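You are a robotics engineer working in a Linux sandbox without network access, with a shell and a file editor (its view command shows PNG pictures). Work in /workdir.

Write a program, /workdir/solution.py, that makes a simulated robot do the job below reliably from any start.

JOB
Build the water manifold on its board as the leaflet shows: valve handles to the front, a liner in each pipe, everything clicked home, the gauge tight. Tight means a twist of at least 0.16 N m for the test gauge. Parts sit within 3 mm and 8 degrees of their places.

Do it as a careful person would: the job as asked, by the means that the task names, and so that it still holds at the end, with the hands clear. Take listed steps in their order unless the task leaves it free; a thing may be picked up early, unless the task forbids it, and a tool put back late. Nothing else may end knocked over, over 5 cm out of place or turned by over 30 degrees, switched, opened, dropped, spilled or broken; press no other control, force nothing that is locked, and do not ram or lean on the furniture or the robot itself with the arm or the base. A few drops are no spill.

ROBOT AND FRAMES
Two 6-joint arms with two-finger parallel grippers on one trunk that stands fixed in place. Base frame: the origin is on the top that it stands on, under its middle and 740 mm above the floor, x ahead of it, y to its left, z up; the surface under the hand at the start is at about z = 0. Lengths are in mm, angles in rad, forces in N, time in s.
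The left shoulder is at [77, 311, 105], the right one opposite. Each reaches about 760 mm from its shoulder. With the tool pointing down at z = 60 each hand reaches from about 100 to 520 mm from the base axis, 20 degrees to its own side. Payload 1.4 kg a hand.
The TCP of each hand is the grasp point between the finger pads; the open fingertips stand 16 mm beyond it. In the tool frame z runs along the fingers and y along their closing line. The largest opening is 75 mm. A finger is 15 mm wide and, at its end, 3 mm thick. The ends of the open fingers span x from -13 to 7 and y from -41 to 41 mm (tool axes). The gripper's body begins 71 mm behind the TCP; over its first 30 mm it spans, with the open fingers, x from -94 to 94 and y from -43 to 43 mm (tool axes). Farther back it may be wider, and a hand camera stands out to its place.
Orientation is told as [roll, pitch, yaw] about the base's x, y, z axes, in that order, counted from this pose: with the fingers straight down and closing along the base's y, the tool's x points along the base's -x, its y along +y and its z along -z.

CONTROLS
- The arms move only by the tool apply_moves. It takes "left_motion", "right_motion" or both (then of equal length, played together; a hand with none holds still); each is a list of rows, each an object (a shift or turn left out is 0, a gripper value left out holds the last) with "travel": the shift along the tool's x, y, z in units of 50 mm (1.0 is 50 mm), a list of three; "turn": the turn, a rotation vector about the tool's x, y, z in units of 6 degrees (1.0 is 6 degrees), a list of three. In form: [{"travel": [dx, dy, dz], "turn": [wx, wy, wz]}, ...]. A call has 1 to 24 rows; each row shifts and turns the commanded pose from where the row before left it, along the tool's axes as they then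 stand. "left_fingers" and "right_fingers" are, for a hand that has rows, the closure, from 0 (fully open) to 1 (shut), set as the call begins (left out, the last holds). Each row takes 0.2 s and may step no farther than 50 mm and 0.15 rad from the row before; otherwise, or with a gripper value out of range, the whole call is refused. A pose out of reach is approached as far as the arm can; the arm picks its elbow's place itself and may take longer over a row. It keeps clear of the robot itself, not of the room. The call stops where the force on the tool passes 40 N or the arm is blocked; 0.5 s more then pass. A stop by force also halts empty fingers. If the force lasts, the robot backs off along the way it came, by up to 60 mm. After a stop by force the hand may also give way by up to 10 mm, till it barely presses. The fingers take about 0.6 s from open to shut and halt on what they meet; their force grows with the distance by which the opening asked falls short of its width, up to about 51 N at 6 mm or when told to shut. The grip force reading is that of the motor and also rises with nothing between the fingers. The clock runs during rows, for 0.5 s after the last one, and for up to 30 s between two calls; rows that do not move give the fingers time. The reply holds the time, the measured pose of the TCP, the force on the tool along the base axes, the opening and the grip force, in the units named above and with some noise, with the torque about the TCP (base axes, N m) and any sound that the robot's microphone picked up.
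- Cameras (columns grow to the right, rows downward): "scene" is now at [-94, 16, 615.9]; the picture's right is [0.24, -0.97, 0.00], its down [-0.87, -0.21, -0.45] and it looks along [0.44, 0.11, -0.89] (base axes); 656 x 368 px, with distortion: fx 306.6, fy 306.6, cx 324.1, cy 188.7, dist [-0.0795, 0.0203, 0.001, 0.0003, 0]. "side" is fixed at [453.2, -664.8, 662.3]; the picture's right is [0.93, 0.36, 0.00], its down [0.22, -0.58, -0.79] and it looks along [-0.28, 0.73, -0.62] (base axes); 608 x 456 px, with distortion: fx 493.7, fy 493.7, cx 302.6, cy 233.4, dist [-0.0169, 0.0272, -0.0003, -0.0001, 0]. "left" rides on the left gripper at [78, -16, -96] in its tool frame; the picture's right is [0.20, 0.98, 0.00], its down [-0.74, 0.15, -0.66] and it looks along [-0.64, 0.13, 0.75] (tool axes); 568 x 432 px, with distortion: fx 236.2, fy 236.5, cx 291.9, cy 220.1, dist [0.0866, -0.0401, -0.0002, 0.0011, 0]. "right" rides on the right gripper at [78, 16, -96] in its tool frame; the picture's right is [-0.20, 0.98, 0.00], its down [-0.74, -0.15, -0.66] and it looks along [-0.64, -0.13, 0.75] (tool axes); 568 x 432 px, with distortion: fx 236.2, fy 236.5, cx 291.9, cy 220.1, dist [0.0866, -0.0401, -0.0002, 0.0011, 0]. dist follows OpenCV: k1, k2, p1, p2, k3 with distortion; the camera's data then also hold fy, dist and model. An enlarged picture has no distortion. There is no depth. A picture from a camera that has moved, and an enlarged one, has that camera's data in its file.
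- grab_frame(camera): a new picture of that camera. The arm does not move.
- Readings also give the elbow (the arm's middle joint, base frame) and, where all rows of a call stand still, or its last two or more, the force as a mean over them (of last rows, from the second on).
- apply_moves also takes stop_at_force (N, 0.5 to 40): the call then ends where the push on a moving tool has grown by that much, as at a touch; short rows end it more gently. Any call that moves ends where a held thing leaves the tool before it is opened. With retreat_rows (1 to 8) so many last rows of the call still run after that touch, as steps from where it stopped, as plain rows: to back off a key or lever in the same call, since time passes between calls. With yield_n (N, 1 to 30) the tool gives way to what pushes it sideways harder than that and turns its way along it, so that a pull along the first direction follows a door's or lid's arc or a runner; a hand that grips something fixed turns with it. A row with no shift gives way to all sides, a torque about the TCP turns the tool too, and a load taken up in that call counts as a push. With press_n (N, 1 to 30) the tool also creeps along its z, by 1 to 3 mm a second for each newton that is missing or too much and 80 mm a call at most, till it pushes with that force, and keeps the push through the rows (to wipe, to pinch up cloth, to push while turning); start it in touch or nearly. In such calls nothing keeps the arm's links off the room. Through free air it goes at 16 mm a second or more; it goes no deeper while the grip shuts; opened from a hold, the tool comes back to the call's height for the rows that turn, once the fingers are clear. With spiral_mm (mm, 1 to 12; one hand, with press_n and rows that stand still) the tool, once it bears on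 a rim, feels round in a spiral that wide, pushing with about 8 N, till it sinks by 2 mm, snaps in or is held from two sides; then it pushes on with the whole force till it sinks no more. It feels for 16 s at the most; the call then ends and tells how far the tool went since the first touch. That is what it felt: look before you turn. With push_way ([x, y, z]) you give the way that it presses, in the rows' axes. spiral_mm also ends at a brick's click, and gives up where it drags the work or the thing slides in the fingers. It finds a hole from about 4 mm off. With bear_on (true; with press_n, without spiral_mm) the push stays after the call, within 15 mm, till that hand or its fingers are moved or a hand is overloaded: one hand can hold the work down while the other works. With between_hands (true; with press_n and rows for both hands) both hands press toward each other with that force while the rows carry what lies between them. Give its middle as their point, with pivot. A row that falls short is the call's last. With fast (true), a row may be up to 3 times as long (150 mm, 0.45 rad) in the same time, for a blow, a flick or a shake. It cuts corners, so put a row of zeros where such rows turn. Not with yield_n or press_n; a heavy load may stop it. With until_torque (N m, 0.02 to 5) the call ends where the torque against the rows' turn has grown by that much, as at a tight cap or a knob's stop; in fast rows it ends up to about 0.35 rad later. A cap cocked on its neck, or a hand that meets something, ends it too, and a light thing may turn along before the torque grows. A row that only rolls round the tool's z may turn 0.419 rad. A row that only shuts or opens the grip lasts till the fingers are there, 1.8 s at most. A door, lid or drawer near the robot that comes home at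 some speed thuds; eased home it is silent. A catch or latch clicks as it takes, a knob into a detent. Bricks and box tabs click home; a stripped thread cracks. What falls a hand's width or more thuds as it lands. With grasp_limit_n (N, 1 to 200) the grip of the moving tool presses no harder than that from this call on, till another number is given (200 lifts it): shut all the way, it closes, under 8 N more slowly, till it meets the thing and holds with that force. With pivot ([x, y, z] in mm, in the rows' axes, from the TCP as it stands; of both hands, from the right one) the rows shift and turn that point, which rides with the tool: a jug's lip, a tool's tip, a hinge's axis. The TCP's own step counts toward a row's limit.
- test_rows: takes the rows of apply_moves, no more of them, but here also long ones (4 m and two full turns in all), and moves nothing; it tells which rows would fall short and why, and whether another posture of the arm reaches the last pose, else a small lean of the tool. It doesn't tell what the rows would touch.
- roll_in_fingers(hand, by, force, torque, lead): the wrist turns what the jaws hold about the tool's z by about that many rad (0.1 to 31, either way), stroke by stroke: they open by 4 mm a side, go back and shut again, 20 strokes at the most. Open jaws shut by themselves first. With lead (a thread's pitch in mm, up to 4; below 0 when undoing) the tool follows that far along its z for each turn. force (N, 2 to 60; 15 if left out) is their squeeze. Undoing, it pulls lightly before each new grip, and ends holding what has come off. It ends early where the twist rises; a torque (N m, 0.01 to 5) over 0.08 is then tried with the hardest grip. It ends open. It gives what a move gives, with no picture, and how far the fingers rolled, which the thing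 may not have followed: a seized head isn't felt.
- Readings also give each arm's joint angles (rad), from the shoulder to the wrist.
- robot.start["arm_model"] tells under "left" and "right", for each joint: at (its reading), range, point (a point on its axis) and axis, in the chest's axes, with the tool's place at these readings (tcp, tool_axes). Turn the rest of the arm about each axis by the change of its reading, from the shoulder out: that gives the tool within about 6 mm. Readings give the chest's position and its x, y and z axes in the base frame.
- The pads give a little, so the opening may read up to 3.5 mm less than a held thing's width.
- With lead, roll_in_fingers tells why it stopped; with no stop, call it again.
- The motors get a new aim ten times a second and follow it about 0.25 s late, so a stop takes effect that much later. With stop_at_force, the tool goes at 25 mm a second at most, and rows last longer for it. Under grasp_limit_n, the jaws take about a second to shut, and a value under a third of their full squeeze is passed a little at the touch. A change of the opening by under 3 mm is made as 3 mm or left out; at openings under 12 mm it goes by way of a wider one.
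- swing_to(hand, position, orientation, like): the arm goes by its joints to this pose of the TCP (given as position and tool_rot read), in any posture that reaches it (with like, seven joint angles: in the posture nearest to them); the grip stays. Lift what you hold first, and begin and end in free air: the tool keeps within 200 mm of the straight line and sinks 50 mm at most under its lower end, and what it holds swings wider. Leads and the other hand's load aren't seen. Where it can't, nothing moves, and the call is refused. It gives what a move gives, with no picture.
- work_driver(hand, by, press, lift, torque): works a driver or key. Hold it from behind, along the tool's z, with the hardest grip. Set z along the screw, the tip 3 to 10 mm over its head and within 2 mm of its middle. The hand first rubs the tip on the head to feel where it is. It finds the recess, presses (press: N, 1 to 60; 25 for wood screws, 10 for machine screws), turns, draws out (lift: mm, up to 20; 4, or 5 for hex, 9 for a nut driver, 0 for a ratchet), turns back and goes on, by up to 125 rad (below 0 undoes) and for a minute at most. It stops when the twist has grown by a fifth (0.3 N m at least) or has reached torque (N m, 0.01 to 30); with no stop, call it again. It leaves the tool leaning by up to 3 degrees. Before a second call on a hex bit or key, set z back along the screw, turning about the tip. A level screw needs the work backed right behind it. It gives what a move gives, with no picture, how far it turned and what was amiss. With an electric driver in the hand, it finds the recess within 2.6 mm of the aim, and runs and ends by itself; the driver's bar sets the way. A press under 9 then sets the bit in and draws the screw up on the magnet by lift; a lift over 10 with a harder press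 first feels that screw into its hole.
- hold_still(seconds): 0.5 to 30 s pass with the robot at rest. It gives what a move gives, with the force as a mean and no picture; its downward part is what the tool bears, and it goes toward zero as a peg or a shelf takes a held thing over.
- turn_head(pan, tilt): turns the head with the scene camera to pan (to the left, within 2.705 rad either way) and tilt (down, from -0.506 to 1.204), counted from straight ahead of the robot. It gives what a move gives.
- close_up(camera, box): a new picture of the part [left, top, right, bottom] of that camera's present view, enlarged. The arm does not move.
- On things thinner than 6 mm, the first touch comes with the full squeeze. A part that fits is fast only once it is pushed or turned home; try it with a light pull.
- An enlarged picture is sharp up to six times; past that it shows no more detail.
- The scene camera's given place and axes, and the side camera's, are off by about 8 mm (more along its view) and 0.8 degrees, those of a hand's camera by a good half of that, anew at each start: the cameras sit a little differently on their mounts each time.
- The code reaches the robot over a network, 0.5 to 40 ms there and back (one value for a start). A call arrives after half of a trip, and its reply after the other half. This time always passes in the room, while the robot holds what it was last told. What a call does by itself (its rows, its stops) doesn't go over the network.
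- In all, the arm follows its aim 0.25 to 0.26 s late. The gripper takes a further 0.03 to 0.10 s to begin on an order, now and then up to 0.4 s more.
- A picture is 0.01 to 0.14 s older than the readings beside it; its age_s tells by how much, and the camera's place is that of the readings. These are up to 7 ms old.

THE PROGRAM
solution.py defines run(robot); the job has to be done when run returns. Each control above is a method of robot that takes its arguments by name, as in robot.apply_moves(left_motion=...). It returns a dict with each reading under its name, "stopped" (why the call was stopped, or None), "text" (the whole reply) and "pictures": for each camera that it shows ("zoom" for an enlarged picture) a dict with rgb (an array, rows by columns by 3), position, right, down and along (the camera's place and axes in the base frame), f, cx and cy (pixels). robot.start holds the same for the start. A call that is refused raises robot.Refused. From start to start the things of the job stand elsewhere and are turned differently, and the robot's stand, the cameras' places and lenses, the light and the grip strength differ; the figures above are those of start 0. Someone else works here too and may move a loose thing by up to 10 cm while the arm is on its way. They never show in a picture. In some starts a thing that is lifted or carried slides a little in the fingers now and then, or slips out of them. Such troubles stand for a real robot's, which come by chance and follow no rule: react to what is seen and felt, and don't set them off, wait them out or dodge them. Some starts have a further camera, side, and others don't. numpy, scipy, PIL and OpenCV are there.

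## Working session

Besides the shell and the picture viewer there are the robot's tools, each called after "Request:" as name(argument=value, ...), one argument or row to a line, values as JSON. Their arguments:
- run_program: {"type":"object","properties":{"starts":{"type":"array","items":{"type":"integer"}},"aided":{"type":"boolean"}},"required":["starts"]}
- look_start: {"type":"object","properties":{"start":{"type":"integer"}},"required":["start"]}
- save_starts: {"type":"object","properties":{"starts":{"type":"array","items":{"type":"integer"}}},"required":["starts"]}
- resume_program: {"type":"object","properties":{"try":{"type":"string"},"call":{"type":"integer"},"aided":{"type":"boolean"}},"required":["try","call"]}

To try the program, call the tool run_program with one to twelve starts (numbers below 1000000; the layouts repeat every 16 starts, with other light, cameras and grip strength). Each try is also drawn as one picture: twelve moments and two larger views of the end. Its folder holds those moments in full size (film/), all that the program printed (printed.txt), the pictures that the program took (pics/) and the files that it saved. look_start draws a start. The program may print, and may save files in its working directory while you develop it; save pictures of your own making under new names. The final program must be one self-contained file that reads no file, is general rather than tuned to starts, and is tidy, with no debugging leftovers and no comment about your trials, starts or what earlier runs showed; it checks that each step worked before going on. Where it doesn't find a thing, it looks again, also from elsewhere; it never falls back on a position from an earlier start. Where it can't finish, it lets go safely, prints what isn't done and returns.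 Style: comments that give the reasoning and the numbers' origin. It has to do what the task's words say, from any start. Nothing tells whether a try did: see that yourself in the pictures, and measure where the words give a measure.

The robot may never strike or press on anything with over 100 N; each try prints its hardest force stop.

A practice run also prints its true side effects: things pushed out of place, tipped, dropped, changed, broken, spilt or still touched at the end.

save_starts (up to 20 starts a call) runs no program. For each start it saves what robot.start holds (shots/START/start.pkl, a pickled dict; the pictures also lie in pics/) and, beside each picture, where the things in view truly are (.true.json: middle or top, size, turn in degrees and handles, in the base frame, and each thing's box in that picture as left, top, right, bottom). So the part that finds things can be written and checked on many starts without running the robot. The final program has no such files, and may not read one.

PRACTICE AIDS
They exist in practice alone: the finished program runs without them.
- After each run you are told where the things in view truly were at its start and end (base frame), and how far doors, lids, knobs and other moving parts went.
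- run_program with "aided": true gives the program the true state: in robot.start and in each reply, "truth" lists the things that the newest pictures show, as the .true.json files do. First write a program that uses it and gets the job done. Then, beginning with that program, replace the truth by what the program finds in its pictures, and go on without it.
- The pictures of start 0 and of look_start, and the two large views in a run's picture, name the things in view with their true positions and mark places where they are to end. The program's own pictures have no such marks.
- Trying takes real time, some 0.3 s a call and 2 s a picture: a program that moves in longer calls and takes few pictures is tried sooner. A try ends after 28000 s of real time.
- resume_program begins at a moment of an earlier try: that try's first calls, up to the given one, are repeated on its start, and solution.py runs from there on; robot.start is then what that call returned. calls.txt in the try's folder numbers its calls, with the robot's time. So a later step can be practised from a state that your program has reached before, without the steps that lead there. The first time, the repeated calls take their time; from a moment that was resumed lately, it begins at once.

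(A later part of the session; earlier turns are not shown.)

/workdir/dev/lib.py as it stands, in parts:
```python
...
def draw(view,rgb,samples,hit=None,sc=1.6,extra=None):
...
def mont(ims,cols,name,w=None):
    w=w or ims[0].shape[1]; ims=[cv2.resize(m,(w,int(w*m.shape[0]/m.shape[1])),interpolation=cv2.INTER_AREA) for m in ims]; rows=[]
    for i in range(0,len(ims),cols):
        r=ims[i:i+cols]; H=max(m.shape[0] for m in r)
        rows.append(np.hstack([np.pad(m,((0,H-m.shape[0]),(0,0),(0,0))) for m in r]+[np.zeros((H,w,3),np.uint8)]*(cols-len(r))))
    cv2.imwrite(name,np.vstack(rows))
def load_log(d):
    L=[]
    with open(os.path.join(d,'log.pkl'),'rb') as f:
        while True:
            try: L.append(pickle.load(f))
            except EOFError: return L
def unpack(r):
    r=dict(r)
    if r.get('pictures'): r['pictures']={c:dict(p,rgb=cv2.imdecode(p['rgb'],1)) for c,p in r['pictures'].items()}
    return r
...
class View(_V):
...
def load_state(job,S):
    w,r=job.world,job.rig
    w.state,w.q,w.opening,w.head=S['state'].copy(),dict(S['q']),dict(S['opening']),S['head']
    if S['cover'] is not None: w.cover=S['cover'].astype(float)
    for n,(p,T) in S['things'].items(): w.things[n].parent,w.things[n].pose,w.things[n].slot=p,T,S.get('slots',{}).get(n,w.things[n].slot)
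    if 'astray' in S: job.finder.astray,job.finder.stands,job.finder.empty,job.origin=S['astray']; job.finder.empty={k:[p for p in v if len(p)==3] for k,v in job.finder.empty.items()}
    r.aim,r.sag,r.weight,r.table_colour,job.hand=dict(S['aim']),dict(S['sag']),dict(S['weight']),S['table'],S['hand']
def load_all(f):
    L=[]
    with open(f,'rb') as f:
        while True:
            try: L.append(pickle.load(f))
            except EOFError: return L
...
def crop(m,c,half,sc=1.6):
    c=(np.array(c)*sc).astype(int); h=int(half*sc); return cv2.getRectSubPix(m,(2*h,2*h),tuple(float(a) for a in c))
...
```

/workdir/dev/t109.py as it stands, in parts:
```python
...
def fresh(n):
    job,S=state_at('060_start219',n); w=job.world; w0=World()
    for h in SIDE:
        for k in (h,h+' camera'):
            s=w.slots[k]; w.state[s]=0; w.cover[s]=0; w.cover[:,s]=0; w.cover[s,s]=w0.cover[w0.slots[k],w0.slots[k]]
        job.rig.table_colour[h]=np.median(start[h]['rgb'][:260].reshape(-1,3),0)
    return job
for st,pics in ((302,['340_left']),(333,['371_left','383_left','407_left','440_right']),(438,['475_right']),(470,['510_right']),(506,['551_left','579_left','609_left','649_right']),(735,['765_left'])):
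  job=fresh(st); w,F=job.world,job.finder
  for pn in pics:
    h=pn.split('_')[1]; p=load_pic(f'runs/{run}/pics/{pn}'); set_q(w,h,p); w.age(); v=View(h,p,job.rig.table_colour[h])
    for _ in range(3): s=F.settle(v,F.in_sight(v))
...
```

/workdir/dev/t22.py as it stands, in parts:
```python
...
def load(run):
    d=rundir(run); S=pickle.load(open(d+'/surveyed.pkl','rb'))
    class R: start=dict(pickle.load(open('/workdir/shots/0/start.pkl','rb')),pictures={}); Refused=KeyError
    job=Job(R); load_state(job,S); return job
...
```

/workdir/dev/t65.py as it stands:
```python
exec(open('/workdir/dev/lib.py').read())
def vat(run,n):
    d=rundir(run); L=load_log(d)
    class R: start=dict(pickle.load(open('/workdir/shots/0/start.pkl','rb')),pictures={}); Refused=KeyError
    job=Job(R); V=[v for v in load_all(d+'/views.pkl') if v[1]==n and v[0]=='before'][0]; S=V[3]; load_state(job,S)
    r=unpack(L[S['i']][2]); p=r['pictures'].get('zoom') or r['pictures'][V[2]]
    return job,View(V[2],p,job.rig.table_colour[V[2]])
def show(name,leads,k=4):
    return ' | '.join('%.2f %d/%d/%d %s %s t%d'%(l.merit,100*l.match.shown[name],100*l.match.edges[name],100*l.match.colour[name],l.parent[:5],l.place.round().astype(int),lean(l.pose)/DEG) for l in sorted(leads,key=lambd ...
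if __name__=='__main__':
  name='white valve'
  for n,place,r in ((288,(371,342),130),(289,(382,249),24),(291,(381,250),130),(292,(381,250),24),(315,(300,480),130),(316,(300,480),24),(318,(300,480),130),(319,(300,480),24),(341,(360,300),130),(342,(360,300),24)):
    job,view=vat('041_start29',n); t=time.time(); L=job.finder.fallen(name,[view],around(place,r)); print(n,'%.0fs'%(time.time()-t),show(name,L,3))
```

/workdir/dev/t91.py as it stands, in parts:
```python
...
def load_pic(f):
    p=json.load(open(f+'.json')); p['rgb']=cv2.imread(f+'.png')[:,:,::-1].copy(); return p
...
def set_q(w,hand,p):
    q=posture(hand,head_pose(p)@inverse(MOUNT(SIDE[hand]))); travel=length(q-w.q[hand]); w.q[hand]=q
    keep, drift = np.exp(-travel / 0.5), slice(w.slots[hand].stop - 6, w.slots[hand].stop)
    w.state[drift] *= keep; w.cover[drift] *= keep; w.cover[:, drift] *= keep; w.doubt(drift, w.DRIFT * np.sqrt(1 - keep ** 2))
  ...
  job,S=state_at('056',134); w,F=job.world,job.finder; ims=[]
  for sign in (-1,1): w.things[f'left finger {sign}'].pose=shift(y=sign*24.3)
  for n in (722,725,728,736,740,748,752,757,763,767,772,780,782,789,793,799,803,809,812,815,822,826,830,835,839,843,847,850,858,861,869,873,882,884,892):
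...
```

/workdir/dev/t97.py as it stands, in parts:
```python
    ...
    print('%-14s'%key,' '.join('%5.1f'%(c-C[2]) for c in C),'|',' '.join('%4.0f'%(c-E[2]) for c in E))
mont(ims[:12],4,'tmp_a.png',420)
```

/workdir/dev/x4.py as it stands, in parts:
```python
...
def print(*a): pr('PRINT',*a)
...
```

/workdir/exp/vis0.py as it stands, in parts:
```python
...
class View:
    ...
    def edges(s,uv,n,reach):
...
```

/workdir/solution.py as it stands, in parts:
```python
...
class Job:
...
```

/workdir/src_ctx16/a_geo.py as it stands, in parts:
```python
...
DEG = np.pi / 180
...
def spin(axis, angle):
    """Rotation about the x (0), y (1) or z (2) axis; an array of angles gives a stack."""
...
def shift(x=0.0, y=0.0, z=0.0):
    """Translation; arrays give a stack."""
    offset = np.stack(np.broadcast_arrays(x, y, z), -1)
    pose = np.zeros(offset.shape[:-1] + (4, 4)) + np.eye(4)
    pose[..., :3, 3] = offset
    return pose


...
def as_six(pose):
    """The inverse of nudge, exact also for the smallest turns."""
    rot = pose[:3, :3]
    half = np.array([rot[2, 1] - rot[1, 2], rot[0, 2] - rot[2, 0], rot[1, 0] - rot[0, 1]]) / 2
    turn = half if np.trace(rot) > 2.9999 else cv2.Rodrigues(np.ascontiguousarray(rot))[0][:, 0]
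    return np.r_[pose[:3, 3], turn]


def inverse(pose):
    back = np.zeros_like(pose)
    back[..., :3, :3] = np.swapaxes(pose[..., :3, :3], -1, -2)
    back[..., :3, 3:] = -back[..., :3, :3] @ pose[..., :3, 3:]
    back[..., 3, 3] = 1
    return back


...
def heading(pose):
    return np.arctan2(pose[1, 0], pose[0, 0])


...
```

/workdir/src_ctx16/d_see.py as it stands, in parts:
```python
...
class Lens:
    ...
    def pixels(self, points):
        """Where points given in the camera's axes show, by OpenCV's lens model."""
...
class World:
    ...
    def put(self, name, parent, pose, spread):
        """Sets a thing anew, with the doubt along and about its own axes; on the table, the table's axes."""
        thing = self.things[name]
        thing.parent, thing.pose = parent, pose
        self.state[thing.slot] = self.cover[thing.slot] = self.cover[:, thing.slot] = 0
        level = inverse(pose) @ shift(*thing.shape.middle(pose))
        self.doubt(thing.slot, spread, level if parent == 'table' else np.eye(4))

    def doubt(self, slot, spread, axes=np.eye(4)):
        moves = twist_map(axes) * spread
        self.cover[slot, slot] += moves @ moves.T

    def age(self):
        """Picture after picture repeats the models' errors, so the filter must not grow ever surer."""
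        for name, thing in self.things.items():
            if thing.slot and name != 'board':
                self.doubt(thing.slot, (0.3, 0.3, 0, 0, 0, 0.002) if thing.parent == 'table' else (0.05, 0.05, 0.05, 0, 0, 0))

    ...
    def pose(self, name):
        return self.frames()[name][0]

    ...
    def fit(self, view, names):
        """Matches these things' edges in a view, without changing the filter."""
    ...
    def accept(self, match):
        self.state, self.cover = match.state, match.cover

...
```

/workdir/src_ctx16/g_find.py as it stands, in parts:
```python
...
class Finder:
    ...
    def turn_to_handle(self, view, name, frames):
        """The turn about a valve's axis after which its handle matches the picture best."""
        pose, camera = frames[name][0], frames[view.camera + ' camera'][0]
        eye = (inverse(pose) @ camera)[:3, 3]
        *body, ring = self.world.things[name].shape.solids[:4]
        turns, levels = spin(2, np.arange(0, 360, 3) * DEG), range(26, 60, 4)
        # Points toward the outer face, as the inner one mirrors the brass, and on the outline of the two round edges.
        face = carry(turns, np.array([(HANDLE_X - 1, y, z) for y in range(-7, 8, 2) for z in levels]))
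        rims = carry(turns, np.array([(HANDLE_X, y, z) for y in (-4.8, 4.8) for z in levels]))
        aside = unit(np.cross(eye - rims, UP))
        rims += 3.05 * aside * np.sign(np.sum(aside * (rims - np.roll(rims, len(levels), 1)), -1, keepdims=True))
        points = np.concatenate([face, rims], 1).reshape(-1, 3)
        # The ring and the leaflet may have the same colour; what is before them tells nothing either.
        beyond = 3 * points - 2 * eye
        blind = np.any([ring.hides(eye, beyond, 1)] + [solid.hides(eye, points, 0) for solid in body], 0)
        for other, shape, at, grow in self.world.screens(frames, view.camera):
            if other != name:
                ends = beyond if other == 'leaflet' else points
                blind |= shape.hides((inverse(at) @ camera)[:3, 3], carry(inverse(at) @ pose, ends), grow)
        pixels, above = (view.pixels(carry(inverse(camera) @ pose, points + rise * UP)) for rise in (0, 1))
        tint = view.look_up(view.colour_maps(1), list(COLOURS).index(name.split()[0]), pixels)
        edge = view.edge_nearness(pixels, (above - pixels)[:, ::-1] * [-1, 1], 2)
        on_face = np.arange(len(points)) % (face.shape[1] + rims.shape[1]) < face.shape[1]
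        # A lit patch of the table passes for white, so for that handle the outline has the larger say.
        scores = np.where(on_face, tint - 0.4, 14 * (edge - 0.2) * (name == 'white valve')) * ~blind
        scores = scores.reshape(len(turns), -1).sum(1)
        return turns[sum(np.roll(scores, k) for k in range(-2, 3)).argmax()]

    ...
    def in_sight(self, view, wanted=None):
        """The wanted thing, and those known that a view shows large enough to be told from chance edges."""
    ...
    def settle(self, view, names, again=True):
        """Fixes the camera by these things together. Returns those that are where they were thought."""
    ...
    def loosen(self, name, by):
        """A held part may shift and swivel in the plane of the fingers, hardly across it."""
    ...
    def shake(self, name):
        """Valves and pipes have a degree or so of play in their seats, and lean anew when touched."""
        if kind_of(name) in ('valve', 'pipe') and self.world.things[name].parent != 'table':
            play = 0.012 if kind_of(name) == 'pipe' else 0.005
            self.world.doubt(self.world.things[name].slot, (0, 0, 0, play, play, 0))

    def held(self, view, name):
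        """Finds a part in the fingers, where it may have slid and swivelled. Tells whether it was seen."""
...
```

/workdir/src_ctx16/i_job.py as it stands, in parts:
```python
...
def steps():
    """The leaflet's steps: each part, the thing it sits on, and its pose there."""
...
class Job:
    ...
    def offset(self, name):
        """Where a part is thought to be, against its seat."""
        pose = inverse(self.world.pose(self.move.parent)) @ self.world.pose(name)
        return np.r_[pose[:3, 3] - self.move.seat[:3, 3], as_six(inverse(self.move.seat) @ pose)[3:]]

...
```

```bash
cd /workdir && export OMP_NUM_THREADS=1 && grep -n "def valve_shape" -A22 src/b_models.py; grep -n "def crop" -A4 dev/lib.py; cat > dev/t110.py <<'EOF'
__name__='x'
exec(open('/workdir/dev/t109.py').read().split('for st,pics')[0])
job=fresh(302); w,F=job.world,job.finder; name='white valve'; ims=[]
p=load_pic(f'runs/{run}/pics/340_left'); set_q(w,'left',p); w.age(); v=View('left',p,job.rig.table_colour['left'])
for _ in range(3): s=F.settle(v,[n for n in F.in_sight(v) if n!=name])
seat=[t for t in steps() if t[0]==name][0][2]; state,cover=w.state.copy(),w.cover.copy()
for a in (-6,-3,0,3,6,9):
  for dy in (0,):
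    w.state,w.cover=state.copy(),cover.copy()
    w.put(name,'bar',seat@spin(2,a*DEG),(0.4,0.4,2,0.008,0.008,0.1)); F.shake(name);F.shake(name)
    m=w.fit(v,[name]); w.accept(m); o=as_six(inverse(w.pose('bar')@seat)@w.pose(name))
    print(a,'->',(o*[1,1,1,1/DEG,1/DEG,1/DEG]).round(1),'edges %.2f colour %.2f strain %.1f'%(m.edges[name],m.colour[name],m.strain))
    if a in (0,6): ims.append(crop(draw(v,p['rgb'],m.samples,m.hit,8),m.samples.pixels.mean(0),48,8))
ims.append(crop(draw(v,p['rgb'],None,None,8),m.samples.pixels.mean(0),48,8))
mont(ims,3,'tmp_a.png',430)
EOF
python3 dev/t110.py
```

```text
104:def valve_shape(colour):
105-    """Its handle points along -x."""
106-    shape = Shape(1.8, True)
107-    shape.tube(12.9, (0, 17))
108-    shape.tube(12.3, (17, 43))
109-    shape.tube(12.9, (43, 57.2), 'brass')
110-    shape.tube(13.3, (57.2, 66), colour)
111-    for radius, z in ((9.2, 0), (12.9, 0.3), (13.3, 57.2), (13.3, 66), (9.2, 66)):
112-        shape.ring(radius, z)
113-    shape.paint('brass', 11 * circle(8))
114-    shape.paint(colour, 11.2 * circle(10) + [0, 0, 66])
115-    # The handle is a plate with round edges.
116-    faces = HANDLE_X - 3.05, HANDLE_X + 3.05
117-    shape.box(faces, (-4.8, 4.8), (24, 60))
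118-    for y in (-4.8, 4.8):
119-        shape.tube(3.05, (24, 60), at=(HANDLE_X, y))
120-    # Its ends and its screw, as they show from above, tell how far a held valve has swivelled.
121-    for x, z in ((-19.1, 62.0), (-24.6, 22.4)):
122-        shape.lines((x, -6.5, z), (x, 6.5, z))
123-    screw = circle(10)[:, [2, 0, 1]]
124-    shape.edge(screw * [0, 2.85, 3.9] + [faces[0], 0, 31.2], np.cross([1, 0, 0], screw))
125-    for x in faces:
126-        shape.patch(colour, (x, x), (-6, 6), (34, 60), (1, 3, 4))
76:def crop(m,c,half,sc=1.6):
77-    c=(np.array(c)*sc).astype(int); h=int(half*sc); return cv2.getRectSubPix(m,(2*h,2*h),tuple(float(a) for a in c))
78-_LOGS={}
79-def pic(run,n):
80-    if run not in _LOGS: _LOGS[run]=load_log(rundir(run))
-6 -> [-0.  -0.3  0.2 -0.1  0.2  6.3] edges 0.81 colour 0.85 strain 2.3
-3 -> [-0.  -0.2  0.2 -0.1  0.2  6.3] edges 0.81 colour 0.85 strain 1.8
0 -> [-0.  -0.2  0.2 -0.1  0.2  6.3] edges 0.81 colour 0.85 strain 1.3
3 -> [-0.  -0.2  0.1 -0.1  0.2  6.3] edges 0.81 colour 0.85 strain 0.9
6 -> [-0.  -0.2  0.1 -0.1  0.2  6.4] edges 0.81 colour 0.85 strain 0.6
9 -> [ 0.  -0.2  0.1 -0.1  0.2  6.3] edges 0.80 colour 0.85 strain 0.8
```

View /workdir/tmp_a.png

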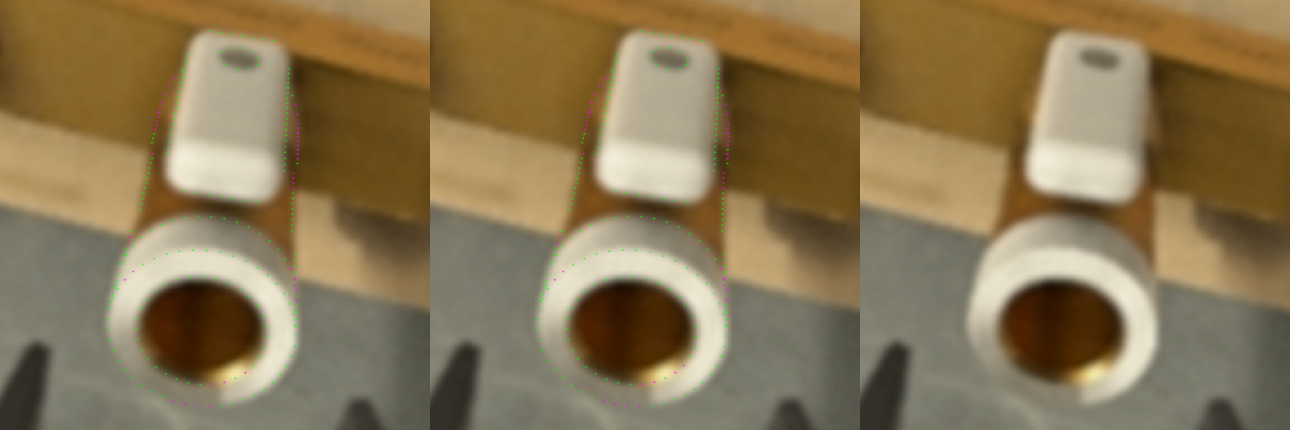

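```bash
cd /workdir && grep -n "    def fit(self, view, names)" -A75 src/d_see.py; grep -n "def sight" -A24 src/g_find.py; grep -n "^class Match" -A28 src/d_see.py
```

```text
375:    def fit(self, view, names):
376-        """Matches these things' edges in a view, without changing the filter."""
377-        root = self.root()
378-        samples = Samples(self, view, names, self.state)
379-        if len(samples.pixels) < 10:
380-            return Match(names)
381-        errors = self.rough_fit(view, samples, root)
382-        for reach in (5, 3.5, 2.5, 2):
383-            samples = Samples(self, view, names, self.state + root @ errors)
384-            if len(samples.pixels) < 10:
385-                return Match(names)
386-            # Pixel noise plus the models' own error; samples of one edge share the latter.
387-            noise = np.hypot(0.35, 0.12 * samples.scale)
388-            shared = np.sqrt(np.maximum(1, np.bincount(samples.edge)[samples.edge] / 2))
389-            offsets, strengths = view.edges_across(samples.pixels, samples.normals, reach * max(1, noise.mean()))
390-            rows = np.einsum('ni,nij->nj', samples.normals, samples.moves) @ root
391-            step = np.zeros(len(errors))
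392-            for width in np.array([1.2, 0.9, 0.7]) * reach:
393-                misses = (offsets - (rows @ step)[:, None]) / (width * noise[:, None])
394-                trust = np.minimum(strengths / 12, 1) / (1 + misses ** 2) ** 2
395-                pick = np.arange(len(trust)), trust.argmax(1)
396-                weights = trust[pick] / noise ** 2 / shared
397-                normal = rows.T @ (rows * weights[:, None]) + np.eye(len(errors))
398-                step = np.linalg.solve(normal, rows.T @ (weights * offsets[pick]) - errors)
399-            errors = errors + step
400-        match = Match(names)
401-        match.state, match.cover = self.state + root @ errors, root @ np.linalg.solve(normal, root.T)
402-        match.strain = length(errors)
403-        misses = offsets[pick] - rows @ step
404-        hit = (strengths[pick] > 0) & (abs(misses) < 2.2 * noise)
405-        tint = view.look_up(view.colour_maps(1), samples.colours, samples.spots)
406-        for i, name in enumerate(names):
407-            edges, spots = samples.owner == i, samples.spot_owner == i
408-            match.shown[name] = edges.sum() / max(1, samples.possible[i])
409-            match.edges[name] = hit[edges].sum() / (edges.sum() + 2)
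410-            match.colour[name] = (tint[spots].sum() + 0.5) / (spots.sum() + 1)
411-        match.samples, match.hit, match.misses = samples, hit, misses
412-        return match
413-
414-    def accept(self, match):
415-        self.state, self.cover = match.state, match.cover
416-
417-    def keep(self, name):
418-        """All that a search for a thing changes."""
419-        return self.state.copy(), self.cover.copy(), self.things[name].parent, self.things[name].pose
420-
421-    def restore(self, name, kept):
422-        self.state, self.cover, self.things[name].parent, self.things[name].pose = kept
423-
424-    def observe_height(self, name, point, height):
425-        """Takes in that this point of a thing lies so high."""
426-        row = (twist_map(shift(*-point)) @ self.frames()[name][1])[2]
427-        gain = self.cover @ row / (row @ self.cover @ row + 0.7 ** 2)
428-        self.state, self.cover = self.state + gain * (height - point[2]), self.cover - np.outer(gain, row @ self.cover)
429-
430-    def scan(self, view, shape, places, turns, step, count):
431-        """The best few poses among turns at places `step` apart: by colour first, then by edges too."""
432-        to_camera = inverse(self.pose(view.camera + ' camera'))
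433-        centre, size = shape.middle(), np.ptp(shape.corners(), axis=0).max()
434-        middles = carry(to_camera, places + carry(turns, centre[None]).mean(0))
435-        near = []   # for each of its main colours, the places where that shows
436-        for colour in np.unique(shape.spots[:, 3]).astype(int):
437-            spots = shape.spots[shape.spots[:, 3] == colour, :3]
438-            if len(spots) > 0.2 * len(shape.spots):
439-                reach = (np.median(length(spots - centre)) + step) * view.focal[0] / middles[:, 2]
440-                near.append(view.colour_distance(colour, view.pixels(middles)) < reach)
441-        keep = np.any(near, 0) & view.shows(middles)
442-        places, lacking, outlines = places[keep], ~np.all(near, 0)[keep], {}
443-        poses, scores, top = [np.zeros((0, 4, 4))], [np.zeros(0)], 0
444-        for batch in np.array_split(turns, min(len(turns), len(turns) * len(places) // 40000 + 1)):
445-            guesses = (shift(*places.T)[:, None] @ batch).reshape(-1, 4, 4)
446-            local = to_camera @ guesses
447-            middles, eyes = carry(local, centre[None])[:, 0], inverse(local)[:, :3, 3]
448-            # Poses that are seen from about the same side and distance share one outline.
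449-            kinds = np.rint(2.5 * unit(eyes)) @ [1, 8, 64] + 512 * np.rint(np.log2(length(middles)))
450-            shown = view.shows(middles)
488:    def sight(self, hand, name, close):
489-        """Looks at a held part together with the things under it. Tells whether both were seen."""
490-        view = self.close_up(hand, name, 8, 22) if close else self.rig.view(hand)
491-        return all([self.settle(view, self.in_sight(view)), self.held(view, name)])
492-
493-    def cross_check(self, name):
494-        """A hand's camera judges distance poorly; the head's sees a held part from another side."""
495-        self.world.doubt(self.world.slots['scene camera'], (1.5, 1.5, 1.5, 0.002, 0.002, 0.002))
496-        view = self.close_up('scene', name, 8, 60)
497-        if self.settle(view, self.in_sight(view)):
498-            self.loosen(name, 0.4)
499-            self.settle(view, [name])
485:class Match:
486-    """The outcome of a fit: for each thing the shares of it in view, of edges met and of right colour."""
487-
488-    def __init__(self, names):
489-        self.shown, self.edges, self.colour = (dict.fromkeys(names, 0.0) for _ in range(3))
490-        self.state = self.cover = None
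491-        self.strain = 0.0   # how far the fit moved the filter, in standard deviations
492-
493-    def merit(self, name):
494-        return self.edges[name] + 0.5 * self.colour[name] + 0.6 * self.shown[name] - 0.02 * self.strain
495-
496-    def good(self, name):
497-        """Whether a thing that was searched for is there. Glare may wash out some of its colour."""
498-        edges, colour = self.edges[name], self.colour[name]
499-        return self.shown[name] > 0.25 and (min(edges, colour) > 0.45 or (edges > 0.75 and colour > 0.3))
500-
501-    def sound(self, name):
502-        """Whether a thing is where it was expected. In a shadow its edges may make up for its colour."""
503-        return self.shown[name] > 0.12 and self.edges[name] + 0.5 * min(self.colour[name], 0.55) > 0.72
```

```bash
cd /workdir && export OMP_NUM_THREADS=1 && grep -n "def rough_fit" -A32 src/d_see.py; cat > dev/t111.py <<'EOF'
# the white valve of 235, from its pick-up to its check, as the program goes about it
__name__='x'
exec(open('/workdir/dev/t109.py').read().split('for st,pics')[0])
job=fresh(278); w,F=job.world,job.finder; name='white valve'; seat=[t for t in steps() if t[0]==name][0][2]
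def V(pn):
    p=load_pic(f'runs/{run}/pics/{pn}'); set_q(w,'left',p); w.age(); return View('left',p,job.rig.table_colour['left'])
def fingers(op):
    for sign in (-1,1): w.things[f'left finger {sign}'].pose=shift(y=sign*op/2)
hold=w.things[name].pose.copy(); w.things[name].parent=None; fingers(38)
for pn in ('279_left','308_left'):
    v=V(pn); print(pn,len(F.settle(v,F.in_sight(v))))
print('move grasp heading',heading(job.move.grasp)/DEG)
fingers(25); w.put(name,'left',inverse(job.move.grasp),(0,0,0,0,0,0.12)); F.loosen(name,1.5)
for pn in ('318_left','320_left','322_left','327_left'):
    v=V(pn); s=F.settle(v,F.in_sight(v)); h=F.held(v,name); m=w.fit(v,[name])
    print(pn,len(s),h,'%.2f'%m.edges[name],'off',(job.offset(name)*[1,1,1,1/DEG,1/DEG,1/DEG]).round(1),'hold',(as_six(job.move.grasp@job.held(name))*[1,1,1,1/DEG,1/DEG,1/DEG]).round(1))
fingers(38); w.put(name,'bar',seat,(0.4,0.4,2,0.008,0.008,0.1)); F.shake(name); F.shake(name)
v=V('340_left'); keep=w.state.copy(),w.cover.copy()
names=F.in_sight(v,name); m=w.fit(v,names); print('joint: strain %.1f'%m.strain,{n:'%d/%d'%(100*m.shown[n],100*m.edges[n]) for n in names})
s=F.settle(v,names); print('check',name in s,(job.offset(name)*[1,1,1,1/DEG,1/DEG,1/DEG]).round(1))
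w.doubt(w.things[name].slot,(0,0,0,0,0,0.1)); print('again',F.settle(v,[name]),(job.offset(name)*[1,1,1,1/DEG,1/DEG,1/DEG]).round(1))
EOF
python3 dev/t111.py
```

```text
351:    def rough_fit(self, view, samples, root):
352-        """Searches the errors that move the picture most, by breeding the best guesses."""
353-        few = self.random.permutation(len(samples.pixels))[:160]
354-        some = self.random.permutation(len(samples.spots))[:70]
355-        moves, spot_moves = samples.moves[few] @ root, samples.spot_moves[some] @ root
356-        values, vectors = np.linalg.eigh(np.tensordot(moves, moves, ((0, 1), (0, 1))) / len(few))
357-        largest = np.flatnonzero(values > 0.5)[::-1][:8]
358-        ways, sway = vectors.T[largest], np.sqrt(values[largest])
359-        if not len(sway) or sway[0] < 1.5:
360-            return np.zeros(root.shape[1])
361-        moves, spot_moves = moves @ ways.T, spot_moves @ ways.T
362-        blur = np.clip(sway[0] / 3, 2, 12)
363-        guesses = 1.3 * self.random.normal(size=(2500, len(sway)))
364-        guesses[0] = 0
365-        while True:
366-            score = view.score(samples.pixels[few] + np.tensordot(guesses, moves, (1, 2)), samples.normals[few],
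367-                               samples.spots[some] + np.tensordot(guesses, spot_moves, (1, 2)), samples.colours[some], blur)
368-            best = guesses[np.argsort(0.004 * np.sum(guesses ** 2, 1) - score)[:40]]
369-            if blur < 1.2:
370-                return best[0] @ ways
371-            jitter = self.random.normal(size=(600, len(sway))) * np.minimum(0.6, 0.5 * blur / sway)
372-            guesses = np.vstack([best, np.tile(best, (15, 1)) + jitter])
373-            blur *= 0.75
374-
375-    def fit(self, view, names):
376-        """Matches these things' edges in a view, without changing the filter."""
377-        root = self.root()
378-        samples = Samples(self, view, names, self.state)
379-        if len(samples.pixels) < 10:
380-            return Match(names)
381-        errors = self.rough_fit(view, samples, root)
382-        for reach in (5, 3.5, 2.5, 2):
383-            samples = Samples(self, view, names, self.state + root @ errors)
279_left 6
308_left 10
move grasp heading 180.0
318_left 1 True 0.92 off [117.3 262.   16.7   0.1  -2.    9.3] hold [ 1.6 -0.1  0.5 -0.1 -0.4 -0.5]
320_left 11 True 0.85 off [ 5.3 -0.8 47.3 -4.2 -4.4 -0.1] hold [ 1.2 -0.1  0.6 -0.1 -0.1 -0.3]
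322_left 11 True 0.74 off [ 0.6 -0.1 26.2 -0.1 -0.8 -1.6] hold [ 1.4 -0.1  0.2 -0.1 -0.7 -1.5]
327_left 11 True 0.77 off [ 0.4 -0.3 14.   0.  -0.2 -0.3] hold [ 1.4 -0.1 -0.1 -0.2 -0.7 -1.6]
joint: strain 2.1 {'board': '59/90', 'bar': '50/85', 'pipe rack': '58/89', 'liner rack': '54/78', 'gauge': '74/89', 'first clamp': '20/53', 'second clamp': '100/84', 'red valve': '100/67', 'red pipe': '46/65', 'blue valve': '100/78', 'white valve': '100/80', 'white pipe': '82/73', 'orange pipe': '12/68'}
check True [ 0.  -0.3  0.  -0.1  0.2  6.3]
again ['white valve'] [ 0.  -0.3 -0.  -0.1  0.2  6.3]
```

```bash
cd /workdir && export OMP_NUM_THREADS=1 && grep -H "NOT HOME .* valve" runs/0[3-6]*/out.txt | sed 's/  */ /g' | cut -c1-130 | head -20; cat > dev/t112.py <<'EOF'
# valve checks of logged runs, with the belief turned: is the true turn found?
__name__='x'
exec(open('/workdir/dev/t65.py').read())
import re
res={k:[] for k in ('joint','alone')}; D=(0,6,-6,9,-9,15,-15)
for f in sorted(glob.glob('/workdir/runs/0[56]*/out.txt'))[::-1][:int(sys.argv[1])]:
  d=os.path.dirname(f)
  if not os.path.exists(d+'/views.pkl') or 'RESUME=' in open(d+'/solution.py').read().splitlines()[-1]: continue
  ev=[(int(m[1]),m[2]) for m in (re.match(r' *(\d+) +\d+ HOME (\w+ valve)',l) for l in open(f)) if m]
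  if not ev: continue
  L=load_log(d); VS={v[1]:v for v in load_all(d+'/views.pkl') if v[0]=='before'}
  class R: start=dict(pickle.load(open('/workdir/shots/0/start.pkl','rb')),pictures={}); Refused=KeyError
  job=Job(R); w,F=job.world,job.finder
  for n,name in ev:
    V=VS[n]; S=V[3]; load_state(job,S); p=unpack(L[S['i']][2])['pictures'][V[2]]; view=View(V[2],p,job.rig.table_colour[V[2]])
    seat=[t for t in steps() if t[0]==name][0][2]; yaw=lambda:heading(inverse(w.pose('bar')@seat)@w.pose(name))/DEG
    a,b=[],[]
    for dl in D:
        load_state(job,S); w.things[name].pose=w.things[name].pose@spin(2,dl*DEG)
        F.settle(view,F.in_sight(view,name)); a.append(yaw())
        w.doubt(w.things[name].slot,(0,0,0,0,0,0.15)); F.settle(view,[name]); b.append(yaw())
    res['joint'].append(a); res['alone'].append(b)
    if abs(np.array(b)).max()>3: print(os.path.basename(d),n,name,np.round(a,1),np.round(b,1),flush=True)
for k,r in res.items():
    r=np.array(r); print(k,len(r),'wrong by over 3 deg for',D,':',(abs(r)>3).sum(0),'rms at 0: %.2f max %.1f'%(np.sqrt((r[:,0]**2).mean()),abs(r[:,0]).max()))
EOF
timeout 570 python3 dev/t112.py 26
```

```text
runs/034_start2/out.txt:248 372 NOT HOME red valve off [ -0.3 0. 0.9 -2.7 -19.7 -10.5] true@248 [242.0, 247.0, 106.0] yaw -88.0 ti
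runs/048_start126/out.txt:525 732 NOT HOME blue valve off [ 0.5 0.2 12.1 2.2 4.9 -0.1] 
runs/050_start125/out.txt:227 354 NOT HOME red valve off [ 0.4 0.4 -0.9 6.4 7.5 77. ] 
runs/051_start142/out.txt:481 794 NOT HOME blue valve off [ 0.7 0.2 13. 13.3 -1.4 -13.7] 
runs/052_start166/out.txt:273 420 NOT HOME white valve off [ 0.2 -0.1 0. -0.2 4.2 181.2] 
runs/060_start221/out.txt:293 437 NOT HOME white valve off [ 0. -0.1 0.1 -4. 0.8 -149. ] 
runs/060_start222/out.txt:490 702 NOT HOME blue valve off [ 0.7 0.2 12.8 6. 8.3 -1.5] 
060_start222 458 red valve [ -1.   -1.   -1.2   8.   -2.1  12.7 -24.3] [ -1.1  -1.1  -1.1  -1.1  -1.2  -1.1 -19.6]
060_start222 538 white valve [  0.3   0.2   0.2   0.3  -5.   13.9 -14.5] [ 0.2  0.2  0.2  0.2  0.3  1.6 -5. ]
060_start221 329 orange valve [ -0.1  -0.1  -4.2  -0.1  -4.2  18.6 -11.8] [-0.2 -0.1  0.2 -0.1  0.1  5.2  0.3]
060_start219 333 orange valve [  0.5   0.9  -5.1   9.7   0.1  21.9 -19.2] [ 0.5  0.9  0.3  0.3  0.2 13.4 -4.9]
052_start175 386 white valve [  0.4  10.3   0.3  10.3  -8.3  23.  -11.7] [ 0.4  0.4  0.4  0.4  0.4 10.4  0.3]
052_start174 461 red valve [ -0.2  -0.2  -3.2  -0.2  -2.2   9.7 -10.8] [-0.3 -0.2 -0.3 -0.2 -0.3 -0.2 -3.3]
052_start171 239 red valve [ -0.8   6.7  -4.1  -0.7  -0.9  20.3 -11.2] [-0.8 -0.9 -1.  -0.8 -0.9  6.9 -0.9]
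052_start171 337 orange valve [  0.5   0.5   0.4   0.5  -3.9  25.3 -13.2] [ 0.5  0.5  0.4  0.5  0.5 18.7  0.5]
052_start170 321 orange valve [  0.2   0.2  -4.3   0.2 -12.9   5.  -13. ] [ 0.2  0.2  0.1  0.2 -4.4  0.2 -4.4]
052_start166 214 red valve [ 1.   1.2  0.9 11.1  1.1 22.5 -2.4] [ 1.   1.   1.1  1.1  0.9 11.   1.1]
052_start161 326 orange valve [  0.1  11.6  -5.2   6.5  -5.2  11.6 -14.4] [ 0.1 -0.   0.1  0.1  0.1  0.  -5.2]
052_start159 407 orange valve [  0.2   4.6  -7.2   4.7   0.1   4.7 -10.7] [4.6 4.6 0.4 4.6 4.6 4.6 0.3]
051_start140 335 orange valve [ -1.   -1.  -12.7   9.6 -12.7  20.4 -12.8] [-1.1 -1.  -1.3 -1.1 -1.3 12.4 -1.2]
joint 64 wrong by over 3 deg for (0, 6, -6, 9, -9, 15, -15) : [ 1 18 16 39 28 63 58] rms at 0: 0.89 max 4.9
alone 64 wrong by over 3 deg for (0, 6, -6, 9, -9, 15, -15) : [1 1 0 1 2 8 6] rms at 0: 0.87 max 4.6
```

```bash
cd /workdir && export OMP_NUM_THREADS=1 && f(){ awk -v a=$2 -v b=$3 '$1>=a && $1<=b' runs/$1/out.txt | sed 's/  */ /g' | cut -c1-150 | grep -v " fit \|checkpoint" | head -${4:-22}; echo .....; }; f 060_start221 262 312 30; f 052_start166 243 292 30; f 050_start125 198 246 30
```

```text
262 404 HOME blue valve off [ 0.1 -0.2 -0.8 -7. 8.4 -1.1] 
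262 404 plan white valve left 0.45 pitch 5 bar 
264 407 plan white valve left 0.44 pitch 5 bar 
271 414 picked white valve width 25.2 hold [-1.3 0. -1.6 -0. -0.6 -0.2]
273 418 sight off [ 4.2 -0.5 44.9 -23.5 -32.9 -5.9] hold [-1.4 0.1 -1.8 0. -0.5 -0.3] 
275 420 sight off [-1.2 -0.3 23.4 3.1 -2.5 -1.5] hold [-1.3 0. -1.8 -0. -0.6 -0.4] 
281 425 sight off [ 0.5 -0.1 14.8 0.2 -7.3 -2. ] hold [-1.2 -0. -1.7 -0.1 -0.8 -0.5] 
282 427 lowered off [ 0.5 -0.1 13.4 -5.1 -5.2 -0.1]
283 428 push [0.0, 0.0, 7.5] [0.06, -0.07, 0.05] [0.5 0.5 6.4]
284 429 push [-2.5, 2.5, 8.4] [0.13, -0.01, -0.03] [-0.1 0.2 4.7]
285 430 push [0.0, -1.9, 17.3] [0.2, 0.0, -0.03] [0.6 0.6 3.4]
286 431 push [-1.2, 2.0, 17.8] [0.1, 0.0, -0.05] [0.1 0.5 2.4]
287 432 >> apply_moves heard: snap
287 432 push [-1.2, -0.1, 21.2] [-0.01, -0.08, 0.01] [ 0.6 0.6 -2.4]
288 433 push [2.7, -4.1, 3.1] [0.01, 0.15, -0.06] [ 0.3 0.1 -0.1]
288 433 pressed 1
293 437 NOT HOME white valve off [ 0. -0.1 0.1 -4. 0.8 -149. ] 
293 437 plan white valve left 0.58 pitch 5 bar 
296 440 inspected white valve ('bar', array([249., 90., 95.]), 'tilt 0') cpu 56
296 440 plan white valve left 0.66 pitch 0 bar 
296 440 plan orange valve left 0.54 pitch 0 bar 
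298 447 plan orange valve left 0.58 pitch 0 bar 
305 455 picked orange valve width 25.2 hold [-0.3 0.3 1.3 0.3 -0.3 -0.2]
307 460 sight off [ 6.9 -3.1 49.2 -98.1 -92.9 9.8] hold [-1. 0.2 1.1 0.3 -0.5 0.3] 
311 463 sight off [ 0.8 0.6 23.1 7.8 -4.1 3.9] hold [-0.6 0.1 0.8 0.2 -0.7 0.5] 
.....
243 386 HOME blue valve off [ 0.5 0.3 -0.7 3.4 1. 23.5] 
243 386 plan white valve left 0.55 pitch 5 bar 
245 390 plan white valve left 0.55 pitch 5 bar 
252 398 picked white valve width 25.2 hold [ 1.1 -0.4 0.5 -0.1 -0.4 -0.1]
254 402 sight off [ 2.3 2.6 50.6 2.6 -27.2 8. ] hold [ 1. -0.4 0.7 -0.1 -0.6 -0.1] 
256 404 sight off [-0.3 -0. 27.2 0.5 -8.8 0.6] hold [ 1.3 -0.5 0.7 -0.2 -0.9 0. ] 
261 408 sight off [ 0.6 -0.2 14.1 -9.6 -9.1 -1. ] hold [ 1.6 -0.6 0.7 -0.4 -1.1 0.1] 
262 410 lowered off [ -0.1 -0.7 13. -12. -8.7 -2.2]
263 411 push [1.4, -2.8, 9.1] [0.09, 0.03, 0.0] [-0.1 0.2 6.5]
264 412 push [1.4, -2.0, 13.6] [0.11, 0.07, -0.04] [-0.8 -0.5 5.2]
265 413 push [-1.4, 0.5, 14.9] [0.1, -0.06, 0.02] [-0.1 0.1 3.7]
266 414 push [0.0, 1.6, 18.9] [0.19, 0.09, -0.01] [-0.5 -0.4 2.4]
267 415 >> apply_moves heard: snap
267 415 push [0.3, -1.9, 22.9] [0.24, -0.03, -0.04] [-0.8 -0.8 -2.2]
268 416 push [1.0, -0.8, 1.3] [0.08, -0.04, -0.04] [-0.6 -0.9 0. ]
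268 416 pressed 1
273 420 NOT HOME white valve off [ 0.2 -0.1 0. -0.2 4.2 181.2] 
273 420 plan white valve left 0.81 pitch 0 bar 
275 423 plan white valve left 0.82 pitch 0 bar 
280 428 sight off [ 0.7 -0.1 -0.1 -4.7 -3.5 1.5] hold [ 0. 0.1 -1.6 -0.2 -0.5 -10.1] 
280 428 picked white valve width 25.2 hold [ 0. 0.1 -1.6 -0.2 -0.5 -10.1]
281 429 lowered off [ 0.4 -0.7 -0.5 -6.5 -4.9 -0.5]
286 433 HOME white valve off [ 0.1 0.1 -0. -3.1 2.5 -1.4] 
286 433 plan orange valve left 0.63 pitch 0 bar 
288 438 plan orange valve left 0.65 pitch 0 bar 
.....
200 327 picked red valve width 25.4 hold [ 0.6 0.5 1.5 0.6 -1. -0.3]
202 331 sight off [ 1. 3.2 48.9 -29.2 -74.5 -4.8] hold [ 0.5 0.6 1.6 0.6 -0.9 -0.4] 
206 334 sight off [-0.2 0.4 25.1 3.9 0.2 -2.1] hold [ 0.1 0.7 1.9 0.7 -0.8 -0.3] 
214 341 sight off [ 0.8 -0.1 14. 1. -7.3 -4.3] hold [ 0.1 0.6 2.1 0.7 -0.9 -0.4] 
215 343 lowered off [ 1.3 0.6 12.3 0.9 -7.3 0.7]
216 344 push [2.3, 0.1, 9.1] [-0.01, -0.04, -0.05] [ 0.6 -0.1 5.6]
217 345 push [1.7, -0.1, 12.2] [0.1, 0.02, 0.01] [0.9 0.8 4.8]
218 346 push [-0.2, -0.8, 17.3] [0.12, 0.03, -0.01] [1.5 0.9 3.5]
219 347 push [0.4, -0.8, 19.9] [0.19, 0.09, -0.05] [1. 0.2 2.1]
220 348 push [1.2, -0.3, 26.0] [0.21, 0.07, -0.07] [0.8 0.7 1.7]
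221 348 >> apply_moves heard: snap
221 348 push [-2.3, 0.4, 24.4] [-0.04, -0.13, 0.01] [ 1.7 0.5 -3.7]
222 350 push [-2.2, 0.6, -2.7] [-0.05, -0.04, 0.0] [ 0.3 0.4 -0.6]
222 350 pressed 1
227 354 NOT HOME red valve off [ 0.4 0.4 -0.9 6.4 7.5 77. ] 
227 354 plan red valve left 0.40 pitch 5 bar 
229 356 plan red valve left 0.40 pitch 5 bar 
234 361 sight off [ 1.6 0.5 -0.8 2.2 -11.5 13.3] hold [ 0.1 0.2 0. -0.2 -0.9 -3.1] 
234 361 picked red valve width 25.0 hold [ 0.1 0.2 0. -0.2 -0.9 -3.1]
235 362 lowered off [ 1.3 0.3 -1. -0.5 -8.8 11.2]
240 366 HOME red valve off [ 0.6 -0.2 -1.1 -8.5 5.9 -15.3] 
240 366 plan blue valve left 0.65 pitch 0 bar 
242 370 plan blue valve left 0.73 pitch 0 bar 
.....
```

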